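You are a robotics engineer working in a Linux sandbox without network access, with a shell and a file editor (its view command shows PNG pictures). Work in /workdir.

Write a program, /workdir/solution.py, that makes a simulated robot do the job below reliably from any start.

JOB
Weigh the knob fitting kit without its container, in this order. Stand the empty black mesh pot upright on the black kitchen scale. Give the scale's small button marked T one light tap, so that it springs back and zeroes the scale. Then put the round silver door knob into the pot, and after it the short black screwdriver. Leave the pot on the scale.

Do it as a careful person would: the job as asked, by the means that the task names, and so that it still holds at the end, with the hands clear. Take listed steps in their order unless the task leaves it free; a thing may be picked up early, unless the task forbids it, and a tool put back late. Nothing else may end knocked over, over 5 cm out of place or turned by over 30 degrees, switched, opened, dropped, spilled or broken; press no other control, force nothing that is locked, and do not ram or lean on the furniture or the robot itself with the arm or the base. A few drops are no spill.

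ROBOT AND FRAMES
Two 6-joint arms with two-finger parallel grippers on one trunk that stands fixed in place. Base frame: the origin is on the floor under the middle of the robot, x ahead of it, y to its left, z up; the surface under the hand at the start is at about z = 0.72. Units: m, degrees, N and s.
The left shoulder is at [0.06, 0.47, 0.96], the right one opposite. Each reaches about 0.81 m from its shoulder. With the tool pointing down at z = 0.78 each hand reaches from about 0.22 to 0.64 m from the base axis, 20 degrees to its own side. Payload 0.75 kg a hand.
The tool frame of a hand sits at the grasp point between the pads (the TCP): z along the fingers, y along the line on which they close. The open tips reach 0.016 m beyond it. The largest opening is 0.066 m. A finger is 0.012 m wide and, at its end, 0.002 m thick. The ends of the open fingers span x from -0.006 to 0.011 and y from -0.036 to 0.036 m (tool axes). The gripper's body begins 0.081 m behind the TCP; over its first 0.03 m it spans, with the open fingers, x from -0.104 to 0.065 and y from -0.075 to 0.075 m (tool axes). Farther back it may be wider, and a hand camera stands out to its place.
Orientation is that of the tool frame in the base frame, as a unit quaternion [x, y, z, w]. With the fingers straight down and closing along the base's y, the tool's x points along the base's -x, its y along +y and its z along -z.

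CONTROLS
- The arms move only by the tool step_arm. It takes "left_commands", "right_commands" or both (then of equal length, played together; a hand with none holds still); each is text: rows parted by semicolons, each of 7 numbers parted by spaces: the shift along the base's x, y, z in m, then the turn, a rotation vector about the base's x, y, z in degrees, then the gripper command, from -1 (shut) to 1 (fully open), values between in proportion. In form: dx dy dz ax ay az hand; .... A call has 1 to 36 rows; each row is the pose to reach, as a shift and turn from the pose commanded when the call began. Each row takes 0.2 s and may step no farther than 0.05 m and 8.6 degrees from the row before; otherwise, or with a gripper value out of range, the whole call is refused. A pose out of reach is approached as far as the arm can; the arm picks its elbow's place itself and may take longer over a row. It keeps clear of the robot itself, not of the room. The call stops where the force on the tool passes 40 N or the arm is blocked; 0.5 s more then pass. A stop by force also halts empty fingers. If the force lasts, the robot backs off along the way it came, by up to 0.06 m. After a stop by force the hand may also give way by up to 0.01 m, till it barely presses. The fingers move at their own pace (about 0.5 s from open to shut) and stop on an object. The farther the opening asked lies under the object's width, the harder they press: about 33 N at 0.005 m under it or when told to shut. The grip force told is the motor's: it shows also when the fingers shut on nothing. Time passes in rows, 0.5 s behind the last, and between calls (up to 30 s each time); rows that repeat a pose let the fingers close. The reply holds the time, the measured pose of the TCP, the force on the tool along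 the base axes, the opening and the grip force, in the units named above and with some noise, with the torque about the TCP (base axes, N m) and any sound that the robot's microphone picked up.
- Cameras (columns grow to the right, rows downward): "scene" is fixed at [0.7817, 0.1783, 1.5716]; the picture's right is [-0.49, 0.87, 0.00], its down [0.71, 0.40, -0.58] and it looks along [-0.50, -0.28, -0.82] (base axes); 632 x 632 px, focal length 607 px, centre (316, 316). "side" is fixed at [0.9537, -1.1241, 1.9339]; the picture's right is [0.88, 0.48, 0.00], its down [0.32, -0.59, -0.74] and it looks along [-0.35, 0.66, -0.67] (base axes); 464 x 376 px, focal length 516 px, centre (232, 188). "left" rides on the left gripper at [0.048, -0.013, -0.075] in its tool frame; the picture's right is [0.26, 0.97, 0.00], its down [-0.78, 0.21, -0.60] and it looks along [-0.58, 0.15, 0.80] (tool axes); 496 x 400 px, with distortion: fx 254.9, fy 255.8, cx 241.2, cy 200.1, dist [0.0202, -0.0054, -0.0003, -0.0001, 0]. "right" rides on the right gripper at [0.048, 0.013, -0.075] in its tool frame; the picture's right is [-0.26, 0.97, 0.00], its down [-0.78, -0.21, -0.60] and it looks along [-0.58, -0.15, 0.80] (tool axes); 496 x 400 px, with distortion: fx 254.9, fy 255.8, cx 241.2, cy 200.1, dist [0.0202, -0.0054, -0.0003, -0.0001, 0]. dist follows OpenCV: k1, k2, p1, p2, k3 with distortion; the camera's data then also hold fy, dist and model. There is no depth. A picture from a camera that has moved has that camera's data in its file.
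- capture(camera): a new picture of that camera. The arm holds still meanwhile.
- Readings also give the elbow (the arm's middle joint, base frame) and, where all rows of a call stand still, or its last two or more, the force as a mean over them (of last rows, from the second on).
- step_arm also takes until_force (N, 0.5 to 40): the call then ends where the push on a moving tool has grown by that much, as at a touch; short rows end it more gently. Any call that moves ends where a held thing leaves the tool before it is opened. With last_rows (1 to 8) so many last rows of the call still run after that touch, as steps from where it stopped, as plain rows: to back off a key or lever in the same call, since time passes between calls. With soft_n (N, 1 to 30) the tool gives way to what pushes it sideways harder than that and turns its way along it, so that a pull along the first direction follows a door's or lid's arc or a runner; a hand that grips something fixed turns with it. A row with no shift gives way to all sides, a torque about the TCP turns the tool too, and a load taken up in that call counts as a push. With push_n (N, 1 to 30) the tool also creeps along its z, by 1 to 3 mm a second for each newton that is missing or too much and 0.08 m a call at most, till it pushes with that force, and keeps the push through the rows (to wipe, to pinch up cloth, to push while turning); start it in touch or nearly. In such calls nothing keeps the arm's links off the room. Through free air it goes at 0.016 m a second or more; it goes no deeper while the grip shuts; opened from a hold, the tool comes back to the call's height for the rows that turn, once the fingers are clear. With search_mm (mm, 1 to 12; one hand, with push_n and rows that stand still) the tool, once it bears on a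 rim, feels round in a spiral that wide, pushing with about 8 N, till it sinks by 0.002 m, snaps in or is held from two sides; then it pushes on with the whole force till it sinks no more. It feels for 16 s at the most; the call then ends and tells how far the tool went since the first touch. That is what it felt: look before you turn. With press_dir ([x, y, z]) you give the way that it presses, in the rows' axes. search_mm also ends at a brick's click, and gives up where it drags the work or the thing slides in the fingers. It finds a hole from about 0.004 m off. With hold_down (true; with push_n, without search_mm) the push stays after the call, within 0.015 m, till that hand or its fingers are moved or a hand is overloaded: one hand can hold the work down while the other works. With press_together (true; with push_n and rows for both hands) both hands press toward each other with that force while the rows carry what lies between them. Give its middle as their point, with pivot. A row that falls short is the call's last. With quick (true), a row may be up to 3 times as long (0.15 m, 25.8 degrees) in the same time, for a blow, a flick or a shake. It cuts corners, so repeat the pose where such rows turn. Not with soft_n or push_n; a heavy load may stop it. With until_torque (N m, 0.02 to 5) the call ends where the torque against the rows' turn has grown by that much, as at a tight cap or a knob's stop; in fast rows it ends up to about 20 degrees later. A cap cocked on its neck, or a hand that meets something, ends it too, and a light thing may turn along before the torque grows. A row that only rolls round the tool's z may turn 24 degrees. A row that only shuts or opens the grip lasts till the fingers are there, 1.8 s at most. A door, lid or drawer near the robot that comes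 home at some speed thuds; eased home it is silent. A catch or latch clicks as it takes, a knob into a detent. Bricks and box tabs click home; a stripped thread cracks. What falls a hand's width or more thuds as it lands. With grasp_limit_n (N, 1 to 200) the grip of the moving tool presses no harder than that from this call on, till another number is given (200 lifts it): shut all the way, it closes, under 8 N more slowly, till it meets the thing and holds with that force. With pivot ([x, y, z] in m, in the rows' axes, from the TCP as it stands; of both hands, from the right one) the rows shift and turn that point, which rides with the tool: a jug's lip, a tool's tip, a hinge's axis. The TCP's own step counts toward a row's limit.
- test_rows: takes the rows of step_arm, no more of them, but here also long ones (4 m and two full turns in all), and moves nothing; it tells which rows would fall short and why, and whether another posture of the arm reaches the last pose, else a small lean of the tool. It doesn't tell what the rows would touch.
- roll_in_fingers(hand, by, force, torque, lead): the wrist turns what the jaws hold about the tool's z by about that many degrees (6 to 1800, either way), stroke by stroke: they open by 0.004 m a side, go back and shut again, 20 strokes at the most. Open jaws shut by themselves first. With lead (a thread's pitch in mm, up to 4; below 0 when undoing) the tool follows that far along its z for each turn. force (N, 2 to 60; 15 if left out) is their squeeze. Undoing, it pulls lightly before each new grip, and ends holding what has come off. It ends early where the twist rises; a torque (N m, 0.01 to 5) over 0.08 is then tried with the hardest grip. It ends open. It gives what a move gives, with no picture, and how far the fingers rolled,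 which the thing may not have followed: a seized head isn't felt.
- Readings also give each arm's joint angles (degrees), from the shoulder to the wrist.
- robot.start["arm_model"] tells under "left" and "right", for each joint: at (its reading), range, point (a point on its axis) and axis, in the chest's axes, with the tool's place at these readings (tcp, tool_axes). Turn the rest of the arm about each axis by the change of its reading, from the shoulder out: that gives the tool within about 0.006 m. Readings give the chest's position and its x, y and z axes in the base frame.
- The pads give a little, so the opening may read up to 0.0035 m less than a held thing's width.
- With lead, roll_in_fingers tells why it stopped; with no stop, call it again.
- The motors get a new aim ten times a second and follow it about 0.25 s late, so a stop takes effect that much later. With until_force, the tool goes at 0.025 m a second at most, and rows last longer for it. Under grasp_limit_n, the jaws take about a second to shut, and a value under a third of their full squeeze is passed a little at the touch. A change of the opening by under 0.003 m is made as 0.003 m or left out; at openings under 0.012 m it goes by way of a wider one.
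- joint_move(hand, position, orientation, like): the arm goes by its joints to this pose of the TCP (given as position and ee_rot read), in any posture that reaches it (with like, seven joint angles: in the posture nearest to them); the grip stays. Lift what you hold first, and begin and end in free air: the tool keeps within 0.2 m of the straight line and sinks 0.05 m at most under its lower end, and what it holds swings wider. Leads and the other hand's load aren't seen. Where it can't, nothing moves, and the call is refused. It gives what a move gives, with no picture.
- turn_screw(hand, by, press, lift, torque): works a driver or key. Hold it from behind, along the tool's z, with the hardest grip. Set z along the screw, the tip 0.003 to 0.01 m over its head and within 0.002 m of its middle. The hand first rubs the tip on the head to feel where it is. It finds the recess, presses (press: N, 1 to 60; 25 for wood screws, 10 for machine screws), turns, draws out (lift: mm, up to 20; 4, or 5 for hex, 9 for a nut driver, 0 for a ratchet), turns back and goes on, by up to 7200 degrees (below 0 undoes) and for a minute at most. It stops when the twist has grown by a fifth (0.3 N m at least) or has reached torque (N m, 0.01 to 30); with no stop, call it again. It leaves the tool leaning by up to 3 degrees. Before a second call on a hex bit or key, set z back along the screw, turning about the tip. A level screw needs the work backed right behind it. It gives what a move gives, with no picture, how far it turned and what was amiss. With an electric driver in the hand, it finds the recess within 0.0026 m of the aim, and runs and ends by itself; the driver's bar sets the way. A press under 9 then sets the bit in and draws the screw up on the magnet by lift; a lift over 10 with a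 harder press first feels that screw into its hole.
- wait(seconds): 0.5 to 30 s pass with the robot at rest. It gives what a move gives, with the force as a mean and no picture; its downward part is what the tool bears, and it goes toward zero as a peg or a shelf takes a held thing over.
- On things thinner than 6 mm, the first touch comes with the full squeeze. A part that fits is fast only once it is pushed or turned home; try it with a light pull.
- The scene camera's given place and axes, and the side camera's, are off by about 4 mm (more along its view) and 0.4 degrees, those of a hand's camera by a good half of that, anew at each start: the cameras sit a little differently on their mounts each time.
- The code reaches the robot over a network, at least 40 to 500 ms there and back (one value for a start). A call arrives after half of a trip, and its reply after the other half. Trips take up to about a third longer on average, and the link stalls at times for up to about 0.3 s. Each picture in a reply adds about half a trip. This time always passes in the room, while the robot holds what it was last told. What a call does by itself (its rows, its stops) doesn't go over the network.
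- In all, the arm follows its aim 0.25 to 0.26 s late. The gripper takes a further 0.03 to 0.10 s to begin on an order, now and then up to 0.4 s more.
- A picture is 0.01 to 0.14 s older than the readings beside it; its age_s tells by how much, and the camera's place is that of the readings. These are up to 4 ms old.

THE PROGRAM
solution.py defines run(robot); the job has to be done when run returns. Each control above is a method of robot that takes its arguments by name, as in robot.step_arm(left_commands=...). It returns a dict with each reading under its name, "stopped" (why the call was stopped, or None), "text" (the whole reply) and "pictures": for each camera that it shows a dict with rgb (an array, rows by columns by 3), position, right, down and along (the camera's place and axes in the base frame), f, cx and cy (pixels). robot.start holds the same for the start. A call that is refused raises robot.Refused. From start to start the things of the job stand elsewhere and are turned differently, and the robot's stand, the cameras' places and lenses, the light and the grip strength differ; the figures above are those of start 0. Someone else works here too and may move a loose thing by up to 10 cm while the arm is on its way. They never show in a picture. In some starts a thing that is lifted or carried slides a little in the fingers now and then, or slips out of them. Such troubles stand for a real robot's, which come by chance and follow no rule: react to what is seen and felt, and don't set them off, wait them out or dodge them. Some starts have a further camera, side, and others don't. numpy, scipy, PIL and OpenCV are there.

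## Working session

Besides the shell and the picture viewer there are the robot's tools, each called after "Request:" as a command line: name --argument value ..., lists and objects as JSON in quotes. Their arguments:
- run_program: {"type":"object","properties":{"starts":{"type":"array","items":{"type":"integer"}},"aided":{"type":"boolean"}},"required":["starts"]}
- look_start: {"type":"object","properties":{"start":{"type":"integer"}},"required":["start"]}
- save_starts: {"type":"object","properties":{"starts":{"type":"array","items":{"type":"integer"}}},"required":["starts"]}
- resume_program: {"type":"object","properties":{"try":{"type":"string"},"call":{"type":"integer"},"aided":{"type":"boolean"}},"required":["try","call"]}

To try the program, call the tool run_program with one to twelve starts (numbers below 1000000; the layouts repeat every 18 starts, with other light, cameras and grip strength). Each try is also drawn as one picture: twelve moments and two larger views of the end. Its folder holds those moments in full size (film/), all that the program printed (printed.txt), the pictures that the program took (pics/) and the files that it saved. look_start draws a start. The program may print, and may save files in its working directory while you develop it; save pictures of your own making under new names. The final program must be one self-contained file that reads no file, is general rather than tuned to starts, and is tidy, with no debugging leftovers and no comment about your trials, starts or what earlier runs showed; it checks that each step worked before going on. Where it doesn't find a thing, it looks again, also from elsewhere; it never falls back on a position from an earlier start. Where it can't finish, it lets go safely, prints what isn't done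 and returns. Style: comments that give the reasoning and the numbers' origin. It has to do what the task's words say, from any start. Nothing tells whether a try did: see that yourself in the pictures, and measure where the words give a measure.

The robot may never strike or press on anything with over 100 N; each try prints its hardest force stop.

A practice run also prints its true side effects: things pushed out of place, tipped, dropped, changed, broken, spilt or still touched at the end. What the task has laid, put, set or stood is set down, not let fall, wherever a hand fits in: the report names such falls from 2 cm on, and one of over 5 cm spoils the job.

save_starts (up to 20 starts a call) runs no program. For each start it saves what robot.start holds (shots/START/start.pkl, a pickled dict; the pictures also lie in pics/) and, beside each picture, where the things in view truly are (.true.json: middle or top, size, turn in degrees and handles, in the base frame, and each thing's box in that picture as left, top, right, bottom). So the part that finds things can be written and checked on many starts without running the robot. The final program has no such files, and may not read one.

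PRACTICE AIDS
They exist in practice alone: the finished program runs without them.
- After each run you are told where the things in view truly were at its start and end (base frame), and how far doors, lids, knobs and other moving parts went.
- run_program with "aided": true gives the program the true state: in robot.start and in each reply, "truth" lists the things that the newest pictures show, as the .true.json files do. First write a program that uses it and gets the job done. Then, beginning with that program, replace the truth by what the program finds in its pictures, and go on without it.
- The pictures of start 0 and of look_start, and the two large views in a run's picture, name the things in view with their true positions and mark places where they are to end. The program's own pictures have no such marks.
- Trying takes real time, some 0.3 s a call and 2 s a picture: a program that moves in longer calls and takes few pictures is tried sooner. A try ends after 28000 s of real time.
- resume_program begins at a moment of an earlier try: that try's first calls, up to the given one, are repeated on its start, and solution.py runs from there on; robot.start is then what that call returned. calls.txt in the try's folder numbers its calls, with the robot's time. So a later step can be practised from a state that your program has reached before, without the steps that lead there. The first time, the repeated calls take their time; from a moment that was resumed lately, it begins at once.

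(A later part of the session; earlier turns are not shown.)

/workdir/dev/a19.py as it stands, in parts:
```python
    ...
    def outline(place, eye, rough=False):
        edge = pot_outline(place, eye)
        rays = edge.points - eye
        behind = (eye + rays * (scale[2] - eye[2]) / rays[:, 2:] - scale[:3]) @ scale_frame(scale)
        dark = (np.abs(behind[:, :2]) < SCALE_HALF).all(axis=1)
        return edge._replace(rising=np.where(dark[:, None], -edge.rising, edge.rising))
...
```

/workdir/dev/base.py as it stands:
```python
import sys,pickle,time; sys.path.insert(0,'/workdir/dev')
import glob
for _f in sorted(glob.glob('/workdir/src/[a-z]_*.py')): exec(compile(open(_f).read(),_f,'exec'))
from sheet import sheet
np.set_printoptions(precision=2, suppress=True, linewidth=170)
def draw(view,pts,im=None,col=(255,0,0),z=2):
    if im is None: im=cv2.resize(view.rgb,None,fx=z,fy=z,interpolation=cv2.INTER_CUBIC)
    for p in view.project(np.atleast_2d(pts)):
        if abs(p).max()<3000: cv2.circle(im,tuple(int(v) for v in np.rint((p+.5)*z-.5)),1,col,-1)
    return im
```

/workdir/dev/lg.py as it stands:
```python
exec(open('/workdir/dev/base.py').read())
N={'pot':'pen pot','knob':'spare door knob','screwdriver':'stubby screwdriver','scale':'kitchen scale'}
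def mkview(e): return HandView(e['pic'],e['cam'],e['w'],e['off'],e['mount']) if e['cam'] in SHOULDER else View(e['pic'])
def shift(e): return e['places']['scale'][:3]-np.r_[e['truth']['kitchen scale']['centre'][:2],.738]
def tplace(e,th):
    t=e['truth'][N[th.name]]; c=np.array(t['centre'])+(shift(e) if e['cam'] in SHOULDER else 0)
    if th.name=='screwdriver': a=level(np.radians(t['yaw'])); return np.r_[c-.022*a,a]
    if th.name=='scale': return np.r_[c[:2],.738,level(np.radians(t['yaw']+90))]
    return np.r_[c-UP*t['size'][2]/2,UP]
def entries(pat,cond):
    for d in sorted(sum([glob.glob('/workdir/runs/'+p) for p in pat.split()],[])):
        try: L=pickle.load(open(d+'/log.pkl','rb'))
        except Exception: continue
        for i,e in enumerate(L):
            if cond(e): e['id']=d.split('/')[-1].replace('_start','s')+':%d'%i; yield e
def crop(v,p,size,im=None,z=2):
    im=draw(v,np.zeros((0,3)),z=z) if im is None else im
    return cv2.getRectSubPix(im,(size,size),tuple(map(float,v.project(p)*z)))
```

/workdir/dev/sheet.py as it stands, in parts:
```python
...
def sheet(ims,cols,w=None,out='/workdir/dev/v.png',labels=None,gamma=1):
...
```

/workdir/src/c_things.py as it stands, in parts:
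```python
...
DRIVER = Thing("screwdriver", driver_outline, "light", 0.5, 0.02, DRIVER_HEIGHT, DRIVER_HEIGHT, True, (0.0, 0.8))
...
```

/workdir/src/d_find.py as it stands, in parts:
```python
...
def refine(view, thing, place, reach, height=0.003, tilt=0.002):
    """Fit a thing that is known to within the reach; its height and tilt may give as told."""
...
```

```bash
cd /workdir; cat > dev/a22.py <<'E'
exec(open('/workdir/dev/lg.py').read())
ims=[];lab=[]
for e in entries('010_*',lambda e:e['tag'].startswith('close_in')):
    if e['id'] not in sys.argv[1:]: continue
    v=mkview(e); v.scale=e['places']['scale']; p=tplace(e,DRIVER); s=refine(v,DRIVER,p,.004); o=DRIVER.outline(s.place,v.eye); z=4 if v.eye[2]>.93 else 2
    im=draw(v,o.points[o.shown],z=z); draw(v,DRIVER.outline(p,v.eye).points[::3],im,(0,255,0),z)
    ims.append(crop(v,p[:3]+.025*p[3:],420,im,z)); lab.append(e['id']+' %.2f'%s.score); print(e['id'],e['truth'][N['screwdriver']],((s.place-p)*1e3).round())
sheet(ims,4,labels=lab)
E
OMP_NUM_THREADS=1 python3 dev/a22.py 010s3:34 010s3:35 010s3:47 010s1:31 010s1:32 010s2:31 010s2:32 010s4:33
```

```text
010s1:31 {'name': 'stubby screwdriver', 'centre': [0.496, 0.202, 0.736], 'size': [0.095, 0.036, 0.033], 'yaw': 42.0, 'tilt': 0, 'foot_top_z': [0.72, 0.753], 'handles': [[0.477, 0.184, 0.736]]} [  1.  -0.  -3. -44.  45.  -0.]
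010s1:32 {'name': 'stubby screwdriver', 'centre': [0.496, 0.202, 0.736], 'size': [0.095, 0.036, 0.033], 'yaw': 42.0, 'tilt': 0, 'foot_top_z': [0.72, 0.753], 'handles': [[0.477, 0.184, 0.736]]} [ -1.  -0.  -1.  12. -13.  -0.]
010s2:31 {'name': 'stubby screwdriver', 'centre': [0.498, 0.168, 0.736], 'size': [0.095, 0.036, 0.033], 'yaw': -100.0, 'tilt': 0, 'foot_top_z': [0.72, 0.753], 'handles': [[0.502, 0.194, 0.736]]} [ -2.  -2.   1. -33.   6.  -0.]
010s2:32 {'name': 'stubby screwdriver', 'centre': [0.498, 0.168, 0.736], 'size': [0.095, 0.036, 0.033], 'yaw': -100.0, 'tilt': 0, 'foot_top_z': [0.72, 0.753], 'handles': [[0.502, 0.194, 0.736]]} [ -0.   1.  -0. -22.   4.  -0.]
010s3:34 {'name': 'stubby screwdriver', 'centre': [0.416, 0.304, 0.736], 'size': [0.095, 0.036, 0.033], 'yaw': -123.0, 'tilt': 0, 'foot_top_z': [0.72, 0.753], 'handles': [[0.43, 0.326, 0.736]]} [ -3.  -1.   0. -67.  48.  -0.]
010s3:35 {'name': 'stubby screwdriver', 'centre': [0.416, 0.304, 0.736], 'size': [0.095, 0.036, 0.033], 'yaw': -123.0, 'tilt': 0, 'foot_top_z': [0.72, 0.753], 'handles': [[0.43, 0.326, 0.736]]} [  2.   1.   0. -29.  19.  -0.]
010s3:47 {'name': 'stubby screwdriver', 'centre': [0.416, 0.304, 0.736], 'size': [0.095, 0.036, 0.033], 'yaw': -123.0, 'tilt': 0, 'foot_top_z': [0.72, 0.753], 'handles': [[0.43, 0.326, 0.736]]} [  1.   0.   0. -28.  19.  -0.]
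010s4:33 {'name': 'stubby screwdriver', 'centre': [0.572, 0.288, 0.736], 'size': [0.095, 0.036, 0.033], 'yaw': -178.0, 'tilt': 0, 'foot_top_z': [0.72, 0.753], 'handles': [[0.598, 0.289, 0.736]]} [ 3. -1. -1. -1. 47. -0.]
```

View /workdir/dev/v.png

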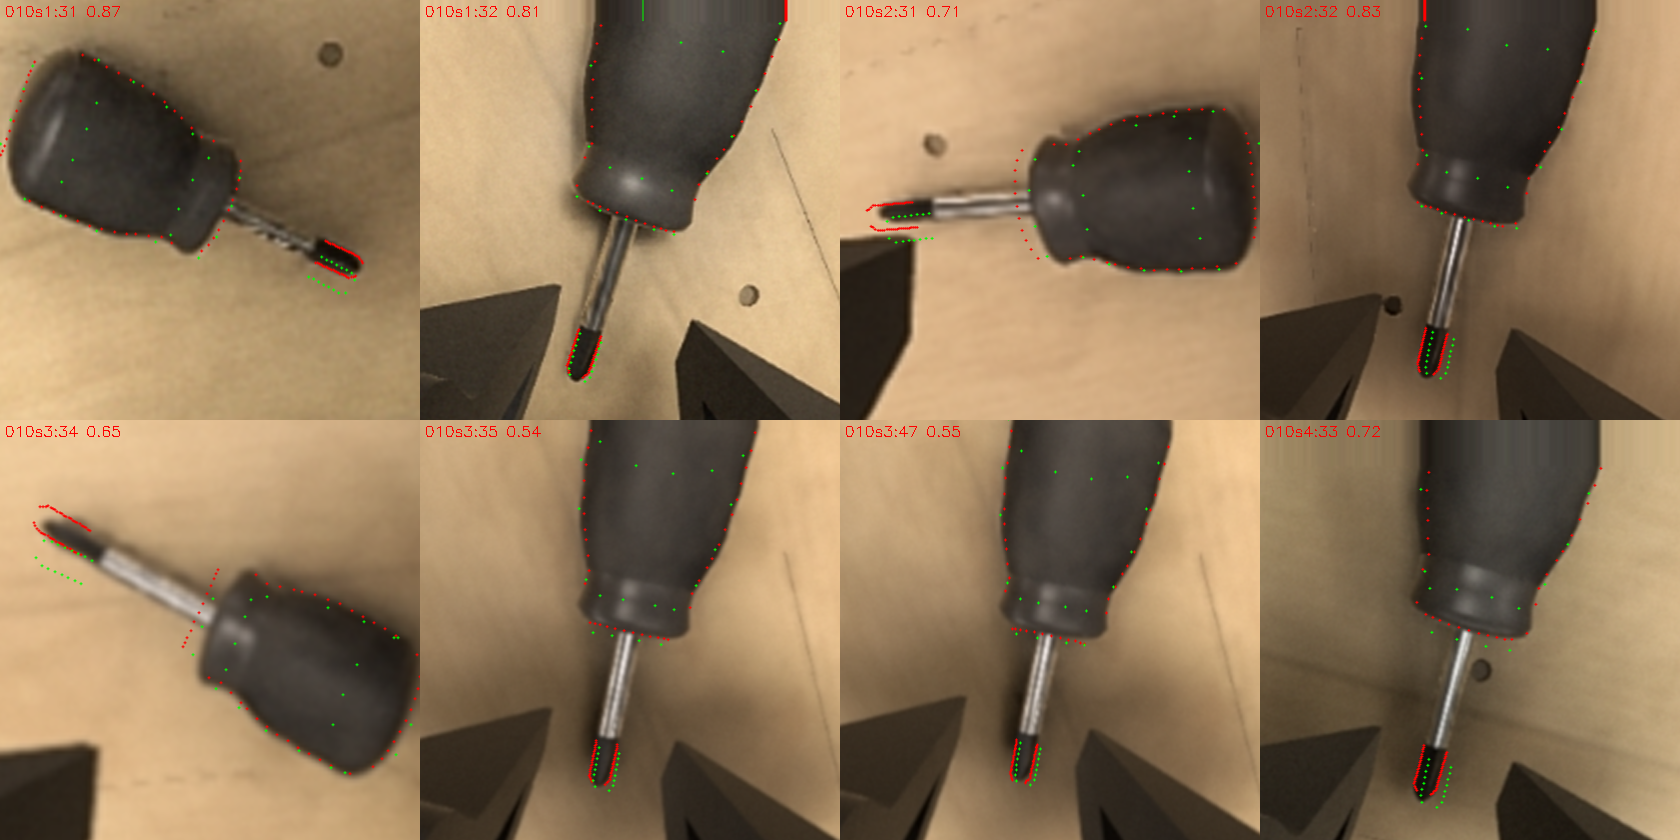

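```bash
cd /workdir && ls -la . src dev && wc -l src/*.py
```

```text
.:
total 112
drwxr-xr-x 10 agent agent  4096 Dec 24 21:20 .
drwxr-xr-x 22 root  root   4096 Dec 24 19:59 ..
drwxr-xr-x  2 agent agent  4096 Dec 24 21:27 __pycache__
drwxr-xr-x  2 agent agent  4096 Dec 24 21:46 dev
drwxr-xr-x  4 agent agent  4096 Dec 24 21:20 old
drwxr-xr-x  2 agent agent  4096 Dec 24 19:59 pics
drwxr-xr-x 19 agent agent  4096 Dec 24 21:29 runs
drwxr-xr-x 20 agent agent  4096 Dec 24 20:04 shots
-rw-r--r--  1 agent agent 69145 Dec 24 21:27 solution.py
drwxr-xr-x  2 agent agent  4096 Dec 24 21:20 src
drwxr-xr-x  3 agent agent  4096 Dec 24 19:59 start0

dev:
total 12576
drwxr-xr-x  2 agent agent    4096 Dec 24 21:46 .
drwxr-xr-x 10 agent agent    4096 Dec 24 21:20 ..
-rw-r--r--  1 agent agent     526 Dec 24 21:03 a10.py
-rw-r--r--  1 agent agent     787 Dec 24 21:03 a11.py
-rw-r--r--  1 agent agent     680 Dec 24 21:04 a12.py
-rw-r--r--  1 agent agent    1872 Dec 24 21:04 a13.py
-rw-r--r--  1 agent agent    1041 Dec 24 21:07 a14.py
-rw-r--r--  1 agent agent     738 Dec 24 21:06 a15.py
-rw-r--r--  1 agent agent     200 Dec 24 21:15 a16.py
-rw-r--r--  1 agent agent     839 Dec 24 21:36 a17.py
-rw-r--r--  1 agent agent     391 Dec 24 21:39 a18.py
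-rw-r--r--  1 agent agent    1405 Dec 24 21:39 a19.py
-rw-r--r--  1 agent agent     854 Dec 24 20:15 a2.py
-rw-r--r--  1 agent agent    1048 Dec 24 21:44 a20.py
-rw-r--r--  1 agent agent    1468 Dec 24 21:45 a21.py
-rw-r--r--  1 agent agent     600 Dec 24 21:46 a22.py
-rw-r--r--  1 agent agent    1459 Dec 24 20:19 a3.py
-rw-r--r--  1 agent agent    2724 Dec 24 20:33 a4.py
-rw-r--r--  1 agent agent     703 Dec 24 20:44 a5.py
-rw-r--r--  1 agent agent    1312 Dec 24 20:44 a6.py
-rw-r--r--  1 agent agent     494 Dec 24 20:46 a7.py
-rw-r--r--  1 agent agent     361 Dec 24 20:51 a8.py
-rw-r--r--  1 agent agent    1688 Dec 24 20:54 a9.py
-rw-r--r--  1 agent agent    3813 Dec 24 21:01 b1.py
-rw-r--r--  1 agent agent    1032 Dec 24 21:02 b2.py
-rw-r--r--  1 agent agent     547 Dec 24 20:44 base.py
-rw-r--r--  1 agent agent     543 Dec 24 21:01 bundle1.pkl
-rw-r--r--  1 agent agent     543 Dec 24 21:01 bundle14.pkl
-rw-r--r--  1 agent agent     543 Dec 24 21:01 bundle8.pkl
-rw-r--r--  1 agent agent     561 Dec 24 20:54 cal9.pkl
-rw-r--r--  1 agent agent    1161 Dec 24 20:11 cam0.py
-rw-r--r--  1 agent agent    1540 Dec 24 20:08 e1.py
-rw-r--r--  1 agent agent     726 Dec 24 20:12 e2.py
-rw-r--r--  1 agent agent    1478 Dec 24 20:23 e3.py
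-rw-r--r--  1 agent agent     786 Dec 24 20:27 e4.py
-rw-r--r--  1 agent agent    6706 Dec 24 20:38 e5.py
-rw-r--r--  1 agent agent    3979 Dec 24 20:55 e6.py
-rw-r--r--  1 agent agent    3799 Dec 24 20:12 fit0.py
-rw-r--r--  1 agent agent     914 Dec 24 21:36 j1.py
-rw-r--r--  1 agent agent    2207 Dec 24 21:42 j2.py
-rw-r--r--  1 agent agent     927 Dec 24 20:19 kin0.py
-rw-r--r--  1 agent agent    1171 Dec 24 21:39 lg.py
-rw-r--r--  1 agent agent    2350 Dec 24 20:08 lib0.py
-rw-r--r--  1 agent agent 3285765 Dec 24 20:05 m0.png
-rw-r--r--  1 agent agent 3166010 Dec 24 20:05 m1.png
-rw-r--r--  1 agent agent 3412860 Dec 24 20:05 m2.png
-rwxr-xr-x  1 agent agent     188 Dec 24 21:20 mk.sh
-rw-r--r--  1 agent agent     636 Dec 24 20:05 mont.py
-rw-r--r--  1 agent agent    1388 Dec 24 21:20 p1.py
-rw-r--r--  1 agent agent    1029 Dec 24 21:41 p2.py
-rw-r--r--  1 agent agent     289 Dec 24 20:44 q.py
-rw-r--r--  1 agent agent     665 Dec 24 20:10 sheet.py
-rw-r--r--  1 agent agent     550 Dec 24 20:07 t1.py
-rw-r--r--  1 agent agent    5060 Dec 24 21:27 tail.py
-rw-r--r--  1 agent agent     384 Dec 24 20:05 truth.py
-rw-r--r--  1 agent agent 1307056 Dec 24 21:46 v.png
-rw-r--r--  1 agent agent 1472387 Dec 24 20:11 v2.png

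src:
total 96
drwxr-xr-x  2 agent agent  4096 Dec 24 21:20 .
drwxr-xr-x 10 agent agent  4096 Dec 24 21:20 ..
-rw-r--r--  1 agent agent  4259 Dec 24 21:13 a_geometry.py
-rw-r--r--  1 agent agent  9339 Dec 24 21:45 b_views.py
-rw-r--r--  1 agent agent  9168 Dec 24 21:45 c_things.py
-rw-r--r--  1 agent agent  6420 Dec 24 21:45 d_find.py
-rw-r--r--  1 agent agent  8200 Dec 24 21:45 e_arm.py
-rw-r--r--  1 agent agent  4282 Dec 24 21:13 f_calib.py
-rw-r--r--  1 agent agent  9769 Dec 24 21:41 g_plan.py
-rw-r--r--  1 agent agent 14299 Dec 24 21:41 h_job.py
  113 src/a_geometry.py
  183 src/b_views.py
  173 src/c_things.py
  115 src/d_find.py
  168 src/e_arm.py
   84 src/f_calib.py
  203 src/g_plan.py
  311 src/h_job.py
 1350 total
```

```bash
cd /workdir && cat src/a_*.py src/b_*.py
```

```text
"""Weigh a door knob and a screwdriver in a mesh pot on a kitchen scale."""
import copy
import functools
from collections import namedtuple

import cv2
import numpy as np
from scipy.ndimage import map_coordinates, maximum_filter
from scipy.optimize import least_squares
from scipy.spatial.transform import Rotation

# ---------------------------------------------------------------- kinematics

UP = np.array([0.0, 0.0, 1.0])
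SHOULDER = {"left": np.array([0.06, 0.47, 0.96]), "right": np.array([0.06, -0.47, 0.96])}
# Link lengths from the robot's arm model; the upper arm is cranked by 11.3 degrees.
UPPER_ARM, FOREARM, WRIST_TO_TCP, CRANK = 0.3059, 0.3, 0.1998, np.radians(11.31)
# The wrist reaches 0.606 m; the rest is kept for what friction and calibration add.
REACH = 0.592
# The middle of the fingertips' end edge in the tool frame, measured in the hand cameras.
FINGERTIPS = np.array([0.0037, 0.0, 0.016])


def unit(vectors):
    return vectors / np.linalg.norm(vectors, axis=-1, keepdims=True)


def dot(first, second):
    return (first * second).sum(axis=-1)


def turn_y(angle):
    c, s = np.cos(angle), np.sin(angle)
    return np.array([[c, 0, s], [0, 1, 0], [-s, 0, c]])


def turn_z(angle):
    c, s = np.cos(angle), np.sin(angle)
    return np.array([[c, -s, 0], [s, c, 0], [0, 0, 1]])


def level(angle):
    """The horizontal unit vector with this heading."""
    return np.array([np.cos(angle), np.sin(angle), 0.0])


def bearing(side, point):
    """The heading from an arm's shoulder to a point."""
    away = point - SHOULDER[side]
    return np.arctan2(away[1], away[0])


def hand_axes(heading, lean=0.0):
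    """Tool axes with the jaws closing across the heading and the camera looking along it.

    The fingers point down, and forward along the heading by the lean.
    """
    return turn_z(heading) @ turn_y(np.pi - lean)


def forward(side, joints):
    """The TCP and the tool's axes at six joint angles."""
    waist = turn_z(joints[0])
    forearm = waist @ turn_y(joints[1] + joints[2])
    axes = forearm @ turn_z(joints[3]) @ turn_y(joints[4]) @ turn_z(joints[5])
    elbow = SHOULDER[side] + UPPER_ARM * (waist @ turn_y(joints[1] + CRANK))[:, 2]
    return elbow + FOREARM * forearm[:, 2] + WRIST_TO_TCP * axes[:, 2], axes


def wrist_from_shoulder(side, tcp, axes):
    return tcp - WRIST_TO_TCP * axes[:, 2] - SHOULDER[side]


def inverse(side, tcp, axes):
    """The joint angles for a tool pose, with the elbow up and the wrist bent down."""
    wrist = wrist_from_shoulder(side, tcp, axes)
    cosine = (wrist @ wrist - UPPER_ARM**2 - FOREARM**2) / (2 * UPPER_ARM * FOREARM)
    bend = np.arccos(np.clip(cosine, -1, 1))
    waist = np.arctan2(wrist[1], wrist[0])
    upper = (np.arctan2(np.hypot(wrist[0], wrist[1]), wrist[2])
             - np.arctan2(FOREARM * np.sin(bend), UPPER_ARM + FOREARM * np.cos(bend)))
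    hand = (turn_z(waist) @ turn_y(upper + bend)).T @ axes
    return np.array([waist, upper - CRANK, bend + CRANK, np.arctan2(hand[1, 2], hand[0, 2]),
                     np.arccos(np.clip(hand[2, 2], -1, 1)), np.arctan2(hand[2, 1], -hand[2, 0])])


def tcp_for(tips, axes):
    return tips - axes @ FINGERTIPS


def ease(side, tips, axes):
    """How well a pose keeps off full stretch, the joints' stops and a straight wrist.

    1 is ample, and under 0 is too near. The stops are in the robot's arm model.
    """
    tcp = tcp_for(tips, axes)
    _, shoulder, elbow, forearm, wrist, roll = np.degrees(inverse(side, tcp, axes))
    return min((REACH - np.linalg.norm(wrist_from_shoulder(side, tcp, axes))) / 0.02,
               (65 - shoulder) / 5, (160 - elbow) / 10, (140 - abs(forearm)) / 90,
               (wrist - 18) / 15, (120 - wrist) / 10, (165 - abs(roll)) / 90, 1.0)


def pulled_in(side, tips, axes):
    """The fingertips' place, drawn level toward the shoulder as far as the reach needs."""
    wrist = wrist_from_shoulder(side, tcp_for(tips, axes), axes)
    excess = np.hypot(wrist[0], wrist[1]) - np.sqrt(REACH**2 - wrist[2]**2)
    return tips - max(excess, 0.0) * unit(wrist * [1, 1, 0])


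def turn_between(first, second):
    """The rotation vector, in base axes, that takes the first axes to the second."""
    return Rotation.from_matrix(second @ first.T).as_rotvec()



# ---------------------------------------------------------------- cameras

# The hand cameras' nominal place and rotation vector (degrees) in the tool frame,
# from the cameras' data and the tool readings beside them.
MOUNTS = {"left": ([0.04776, -0.01253, -0.07477], [-31.144, -23.955, 72.452]),
          "right": ([0.04780, 0.01258, -0.07529], [-25.667, -33.379, 100.805])}
# Sections of the wedge-shaped fingers, measured in the pictures: tool z, lowest x, highest x
# on the inner and on the outer face, and how far the outer face lies outside the opening.
FINGER_SECTIONS = [(0.016, -0.0015, 0.0087, 0.0087, 0.002), (-0.029, -0.018, 0.0197, 0.0172, 0.024),
                   (-0.043, -0.023, 0.023, 0.019, 0.026), (-0.052, -0.027, 0.032, 0.031, 0.027),
                   (-0.072, -0.034, 0.034, 0.034, 0.050)]


def finger_corners(opening, side):
    """The four corners of each section of one finger (side -1 or 1), in the tool frame."""
    return np.array([[[x, side * (opening / 2 + y), z] for x, y in ((low, 0), (inner, 0), (outer, thick), (low, thick))]
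                     for z, low, inner, outer, thick in FINGER_SECTIONS])


def sample(image, pixels, outside=0.0):
    return map_coordinates(image, [pixels[..., 1], pixels[..., 0]], order=1, cval=outside)


class View:
    """A picture with its camera's geometry and the images that the searches work on."""

    def __init__(self, picture):
        self.eye = np.array(picture["position"], float)
        axes = np.array([picture["right"], picture["down"], picture["along"]], float).T
        self.axes = Rotation.from_matrix(axes).as_matrix()
        self.focal = np.array([picture["f"], picture.get("fy", picture["f"])])
        self.centre = np.array([picture["cx"], picture["cy"]])
        self.radial = np.array(picture.get("dist", [0.0, 0.0]), float)[:2]
        self.rgb = picture["rgb"]
        colour = cv2.GaussianBlur(self.rgb.astype(np.float32), (0, 0), 0.8)
        self.scale = None   # the scale's place, once it is known
        self.images = {
            # The root evens out the contrast of edges in light and in shade.
            "light": np.sqrt(colour.mean(axis=2)),
            # The logarithm brings out black things against the black scale.
            "shadows": 10 * np.log(colour.mean(axis=2) + 10),
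            # Red over blue sets the wood off from grey, black and silver things in any light.
            # The added 25 keeps the grain of black pixels from counting as colour, and the
            # factor makes a clear edge as high a step as in the other image.
            "warmth": 16 * np.log((colour[..., 0] + 25) / (colour[..., 2] + 25))}
        self.slopes = {}
        self.hidden = np.ones(colour.shape[:2], np.float32)
        self.hidden[2:-2, 2:-2] = 0

    def project(self, points):
        local = (points - self.eye) @ self.axes
        flat = local[..., :2] / np.maximum(local[..., 2:], 1e-3)
        radius2 = np.minimum((flat**2).sum(axis=-1, keepdims=True), 2.0)   # beyond the corners
        return flat * (1 + self.radial[0] * radius2 + self.radial[1] * radius2**2) * self.focal + self.centre

    def sees(self, points):
        return sample(self.hidden, self.project(points), 1.0) == 0

    def pixels_per_metre(self, point):
        return self.focal[0] / np.linalg.norm(point - self.eye)

    def trace(self, outline):
        """An outline's pixels and its unit normals in the picture, toward the rising side."""
        pixels = self.project(outline.points)
        normals = unit((self.project(outline.points + 1e-4 * outline.tangents) - pixels)[:, ::-1] * [1, -1])
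        toward = self.project(outline.points + 1e-4 * outline.rising) - pixels
        return pixels, normals * np.where(dot(normals, toward) < 0, -1, 1)[:, None]

    def hide(self, points):
        """Mask the convex body with these corners, and 4 pixels round it."""
        hull = cv2.convexHull(np.clip(self.project(points), -4000, 4000).astype(np.int32))
        cv2.fillConvexPoly(self.hidden, hull, 1.0)
        cv2.polylines(self.hidden, [hull], True, 1.0, 8)


class HandView(View):
    """A hand camera's picture, placed by the arm's calibration, with the fingers masked."""

    def __init__(self, picture, side, opening, offsets, mount):
        super().__init__(picture)
        self.side = side
        self.nominal = np.array(MOUNTS[side][0])
        self.turn = Rotation.from_rotvec(MOUNTS[side][1], degrees=True).as_matrix()
        tool = self.axes @ self.turn.T
        self.joints = inverse(side, self.eye - tool @ self.nominal, tool)
        self.place(offsets, mount)
        self.border = self.hidden.copy()
        for finger in (-1, 1):
            corners = self.from_tool(finger_corners(opening, finger))
            for pair in zip(corners, corners[1:]):
                self.hide(np.concatenate(pair))

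    def place(self, offsets, mount):
        self.tcp, self.tool = forward(self.side, self.joints + offsets)
        self.eye = self.from_tool(self.nominal + mount)
        self.axes = self.tool @ self.turn
        return self

    def from_tool(self, points):
        return self.tcp + points @ self.tool.T


# ---------------------------------------------------------------- fitting outlines to edges

# Points on a thing's edges, the edges' directions, the side on which the image rises,
# and whether the point shows from where the camera is.
Outline = namedtuple("Outline", "points tangents rising shown")
# The step in an image that counts as a full edge, and the least that counts at all:
# black on wood is a step of 5 to 8, the cameras' grain makes steps of up to 0.4.
FULL_EDGE, LEAST_EDGE = 3.0, 0.7


def join(*outlines):
    return Outline(*(np.concatenate(parts) for parts in zip(*outlines)))


def edge_shifts(view, channel, pixels, normals, reach):
    """How far along each normal the steepest rise lies, and where a clear one was found."""
    image = view.images[channel]
    steps = np.arange(-reach, reach + 0.01, 0.25)
    line = pixels[:, None] + steps[:, None] * normals[:, None]
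    rise = sample(image, line + 0.75 * normals[:, None]) - sample(image, line - 0.75 * normals[:, None])
    rise[sample(view.hidden, line, 1.0) > 0] = 0
    best = rise.argmax(axis=1)
    peak = np.take_along_axis(rise, np.clip(best[:, None] + [-1, 0, 1], 0, len(steps) - 1), axis=1)
    return steps[best], (peak[:, 1] > LEAST_EDGE) & (best > 0) & (best < len(steps) - 1) & (peak.min(axis=1) > 0)


def edge_scores(view, channel, pixels, normals, blur):
    """How well outlines (any leading axes) lie on rising edges, from 0 to 1 for each."""
    blur = round(2 * blur) / 2
    if (channel, blur) not in view.slopes:
        # A step of height h has a slope of 0.4 h / blur once blurred.
        smooth = cv2.GaussianBlur(view.images[channel], (0, 0), blur)
        view.slopes[channel, blur] = np.gradient(smooth * np.hypot(blur, 1.0) / 0.4)
    rows, columns = view.slopes[channel, blur]
    index = np.rint(pixels).astype(int)
    u = np.clip(index[..., 0], 0, rows.shape[1] - 1)
    v = np.clip(index[..., 1], 0, rows.shape[0] - 1)
    seen = view.hidden[v, u] == 0
    # What slopes along the outline, not across it, is another thing's edge.
    across = columns[v, u] * normals[..., 0] + rows[v, u] * normals[..., 1]
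    along = columns[v, u] * normals[..., 1] - rows[v, u] * normals[..., 0]
    total = (np.clip((across - 0.5 * np.abs(along)) / FULL_EDGE, -0.3, 1) * seen).sum(axis=-1)
    return total / np.maximum(seen.sum(axis=-1), 0.6 * seen.shape[-1])


def robust(errors, scale):
    """Residuals for Cauchy's loss, which shrugs off wrong edges."""
    return np.sign(errors) * scale * np.sqrt(np.log1p((errors / scale)**2))


def fit_edges(model, channel, start, expected, spread, reaches):
    """Fit parameters so that outlines lie on the edges near them.

    model(values) gives a list of (view, outline); expected and spread are what is known
    beforehand. Returns the values, the share of the points in view that lie within
    1.5 pixels of an edge, and the share of all points that are in view.
    """
    values = np.array(start, float)
    for reach in reaches:
        targets = []
        for view, outline in model(values):
            pixels, normals = view.trace(outline)
            shifts, found = edge_shifts(view, channel, pixels, normals, reach)
            targets.append((pixels + shifts[:, None] * normals, normals, found & outline.shown))

        def misfit(trial):
            errors = np.concatenate([dot(view.project(outline.points) - edge, normals)[found]
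                                     for (view, outline), (edge, normals, found) in zip(model(trial), targets)])
            # Neighbouring points err alike, so each counts as if it were good to only 1.5 pixels.
            return np.concatenate([robust(errors, reach / 4) / 1.5, (trial - expected) / spread])

        values = least_squares(misfit, values, x_scale=spread, max_nfev=10).x
    hits, seen = [], []
    for view, outline in model(values):
        shifts, found = edge_shifts(view, channel, *view.trace(outline), 3)
        hits.append((found & (np.abs(shifts) <= 1.5))[outline.shown])
        seen.append(view.sees(outline.points)[outline.shown])
    hits, seen = np.concatenate(hits), np.concatenate(seen)
    return values, (hits & seen).sum() / max(seen.sum(), 1), seen.mean()
```

```bash
cd /workdir && cat src/c_*.py
```

```text
# ---------------------------------------------------------------- the things

# A place is six numbers: a thing's origin and the direction of its axis. All sizes were
# measured in the hand cameras' pictures.
BENCH = 0.72
# The scale's origin is the middle of its top; its axis runs from the display to the pan.
SCALE_HALF, SCALE_CORNER, SCALE_HEIGHT = (0.1093, 0.0843), 0.020, 0.018
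DISPLAY, DISPLAY_HALF = np.array([-0.0859, 0.0, 0.0004]), (0.0123, 0.0303)
BUTTON, BUTTON_TRAVEL = np.array([-0.086, -0.055, 0.003]), 0.002
PAN, PAN_HALF = np.array([0.018, 0.0, 0.0]), 0.070
# The pot's and the knob's origins are the middles of their feet. The knob stands on its head.
POT_RADIUS, POT_HEIGHT, POT_WALL, POT_FLOOR = 0.039, 0.098, 0.003, 0.003
KNOB_RADIUS, KNOB_HEIGHT, KNOB_BRIM, STEM_RADIUS = 0.016, 0.028, 0.0055, 0.0079
KNOB_PROFILE = np.array([(0.0, 0.013), (0.002, KNOB_RADIUS), (0.005, KNOB_RADIUS), (0.012, 0.006),
                         (KNOB_HEIGHT, STEM_RADIUS)])
# The screwdriver's origin is the middle of its handle; its axis runs to the tip.
# The profile lists radii by their distance along that axis.
DRIVER_PROFILE = np.array([(-0.026, 0.004), (-0.0215, 0.0145), (-0.018, 0.017), (-0.014, 0.0173),
                           (-0.001, 0.0168), (0.006, 0.0155), (0.016, 0.0123), (0.023, 0.0133),
                           (0.026, 0.0105), (0.0274, 0.0028), (0.064, 0.0028), (0.0676, 0.0005)])
DRIVER_HEIGHT = 0.016


def upright(point):
    return np.concatenate([point, UP])


def scale_frame(place):
    return turn_z(np.arctan2(place[4], place[3]))


def on_scale(place, points):
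    """Points given in the scale's own frame, in the base frame."""
    return place[:3] + points @ scale_frame(place).T


def spokes(axis, count):
    """Unit vectors all round an axis."""
    first = unit(np.cross(axis, [0.6, 0.48, 0.64]))   # any direction that no axis here takes
    angles = np.arange(count)[:, None] * 2 * np.pi / count
    return np.cos(angles) * first + np.sin(angles) * np.cross(axis, first)


def hoop(place, eye, along, radius, count, section=(1e-5, 1e-5), inner=False):
    """The outer or inner edge of a ring round a thing's axis, as it shows from the eye.

    The section holds the half width and half height of the ring's oval cross-section.
    """
    axis = unit(place[3:])
    outward = spokes(axis, count)
    middle = place[:3] + along * axis + radius * outward
    tangents = np.cross(axis, outward)
    rising = unit(np.cross(tangents, middle - eye))
    rising *= np.where((dot(rising, outward) < 0) != inner, -1, 1)[:, None]
    wide, high = section[0] * dot(rising, outward), section[1] * (rising @ axis)
    bulge = (section[0] * wide[:, None] * outward + section[1] * high[:, None] * axis) / np.hypot(wide, high)[:, None]
    return Outline(middle + bulge, tangents, rising, np.ones(count, bool))


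def flanks(place, eye, profile, stations):
    """The two side edges of a turned shape at these distances along its axis."""
    axis = unit(place[3:])
    radius = np.interp(stations, *profile.T)
    slope = (np.interp(stations + 0.001, *profile.T) - np.interp(stations - 0.001, *profile.T)) / 0.002
    middle = place[:3] + stations[:, None] * axis
    rays = unit(middle - eye)
    sideways = np.cross(axis, rays)
    # The edge lies where the surface's normal is square to the ray.
    cosine = slope * (rays @ axis) / np.linalg.norm(sideways, axis=1)
    shown, cosine = np.abs(cosine) < 0.8, np.clip(cosine, -0.8, 0.8)[:, None]
    edges = []
    for side in (-1, 1):
        outward = cosine * np.cross(unit(sideways), axis) + side * np.sqrt(1 - cosine**2) * unit(sideways)
        edges.append(Outline(middle + radius[:, None] * outward, axis + slope[:, None] * outward,
                             outward - slope[:, None] * axis, shown))
    return join(*edges)


@functools.cache
def rounded_box(half, corner, spacing):
    """Points round a rectangle with rounded corners, and their outward directions."""
    points, outward = [], []
    for quarter in range(4):
        out, along = level(quarter * np.pi / 2), level((quarter + 1) * np.pi / 2)
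        depth, length = half[quarter % 2], half[1 - quarter % 2] - max(corner, 0.002)
        for shift in np.linspace(-length, length, int(2 * length / spacing) + 1):
            points.append(depth * out + shift * along)
            outward.append(out)
        for angle in np.radians([15, 35, 55, 75]) if corner else []:
            outward.append(level(quarter * np.pi / 2 + angle))
            points.append((depth - corner) * out + length * along + corner * outward[-1])
    return np.array(points), np.array(outward)


def scale_outline(place, eye, rough=False):
    """The top's rounded edge, which shows 1.9 mm below the top, and the pale display.

    On the near side the scale's flank and shadow blur the edge, so that is for rough searches.
    """
    rim, outward = rounded_box(SCALE_HALF, SCALE_CORNER, 0.008)
    window, out_of_window = rounded_box(DISPLAY_HALF, 0, 0.003)
    points = on_scale(place, np.concatenate([rim - 0.0019 * UP, window + DISPLAY]))
    rising = np.concatenate([outward, -out_of_window]) @ scale_frame(place).T
    shown = (dot(eye - points, rising) < 0.01) | (np.arange(len(points)) >= len(rim)) | rough
    return Outline(points, np.cross(UP, rising), rising, shown)


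def off_axis(place, eye, points, along):
    """How far from a thing's axis the rays through the points pass that height on it."""
    axis, rays = unit(place[3:]), points - eye
    centre = place[:3] + along * axis
    return np.linalg.norm(eye + rays * ((centre - eye) @ axis / (rays @ axis))[:, None] - centre, axis=1)


def pot_outline(place, eye, rough=False):
    """Both edges of the rim and the outer edge of the foot; the mesh between has no clear edge."""
    rim = (place, eye, POT_HEIGHT - 0.004, POT_RADIUS + 0.0002, 48, (0.0016, 0.004))
    outer, inner = hoop(*rim), hoop(*rim, inner=True)
    foot = hoop(place, eye, 0.0035, POT_RADIUS, 40, (0.0015, 0.005))
    # Where the black floor lies behind the rim, the rim's edges don't show.
    return join(*(edge._replace(shown=off_axis(place, eye, edge.points, 0.005) > POT_RADIUS + 0.004)
                  for edge in (outer, inner)), foot)


def knob_outline(place, eye, rough=False):
    """The brim and the stem's end: these faces show grey, the others mirror the wood."""
    brim = hoop(place, eye, KNOB_BRIM, KNOB_RADIUS - 0.001, 40)
    end = hoop(place, eye, KNOB_HEIGHT, STEM_RADIUS, 20)
    clear = np.min([off_axis(place, eye, brim.points, along) for along in np.linspace(0.012, KNOB_HEIGHT, 5)], axis=0)
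    # The end shows against the wood, and against the stem's own side, but not against the brim.
    return join(brim._replace(shown=clear > STEM_RADIUS + 0.001),
                end._replace(shown=off_axis(place, eye, end.points, KNOB_BRIM) > KNOB_RADIUS))


def driver_outline(place, eye, rough=False):
    """The black handle and the black end of the shaft.

    The end gets as many points as the handle: it tells the way round, and other dark things lack it.
    """
    axis = unit(place[3:])
    aslant = np.linalg.norm(np.cross(axis, unit(place[:3] - eye)))
    neck = flanks(place, eye, DRIVER_PROFILE, np.r_[0.010:0.020:0.003])
    parts = [flanks(place, eye, DRIVER_PROFILE, np.r_[-0.016:0.009:0.003, 0.0545:0.0655:0.0005]),
             neck._replace(shown=neck.shown & (aslant > 0.9))]
    for along, radius, rounding, way in ((-0.0178, 0.0095, 0.0078, -1), (0.023, 0.0092, 0.004, 1)):
        end = hoop(place, eye, along, radius, 24, (rounding, rounding))
        # Only the arc that bounds the handle's end shows.
        parts.append(end._replace(shown=way * (end.rising @ axis) > 0.1 * aslant))
    return join(*parts)


# For each thing: its outline, the image in which that shows and the least score that proves it
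# (midway between true and false finds), the radius and height of the blob it makes on the bench,
# its origin's height over the bench, whether it lies (so that its heading counts), and the
# range of its brightness over that of the wood around it.
Thing = namedtuple("Thing", "name outline channel proof blob_radius blob_height height lies shade")
SCALE = Thing("scale", scale_outline, "light", 0.5, 0.09, SCALE_HEIGHT, SCALE_HEIGHT, True, (0.0, 0.85))
POT = Thing("pot", pot_outline, "shadows", 0.3, POT_RADIUS, 0.003, 0.0, False, (0.0, 0.85))
KNOB = Thing("knob", knob_outline, "warmth", 0.45, KNOB_RADIUS, 0.012, 0.0, False, (0.7, 1.5))
DRIVER = Thing("screwdriver", driver_outline, "light", 0.5, 0.02, DRIVER_HEIGHT, DRIVER_HEIGHT, True, (0.0, 0.8))


def outline_in(view, thing, place, rough=False):
    """A thing's outline in a view. Against the scale's top, even black things show lighter."""
    outline = thing.outline(place, view.eye, rough)
    if thing is SCALE or view.scale is None:
        return outline
    rays = outline.points - view.eye
    behind = view.eye + rays * (view.scale[2] - view.eye[2]) / rays[:, 2:]
    dark = (np.abs((behind - view.scale[:3]) @ scale_frame(view.scale))[:, :2] < SCALE_HALF).all(axis=1)
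    return outline._replace(rising=np.where(dark[:, None], -outline.rising, outline.rising))
```

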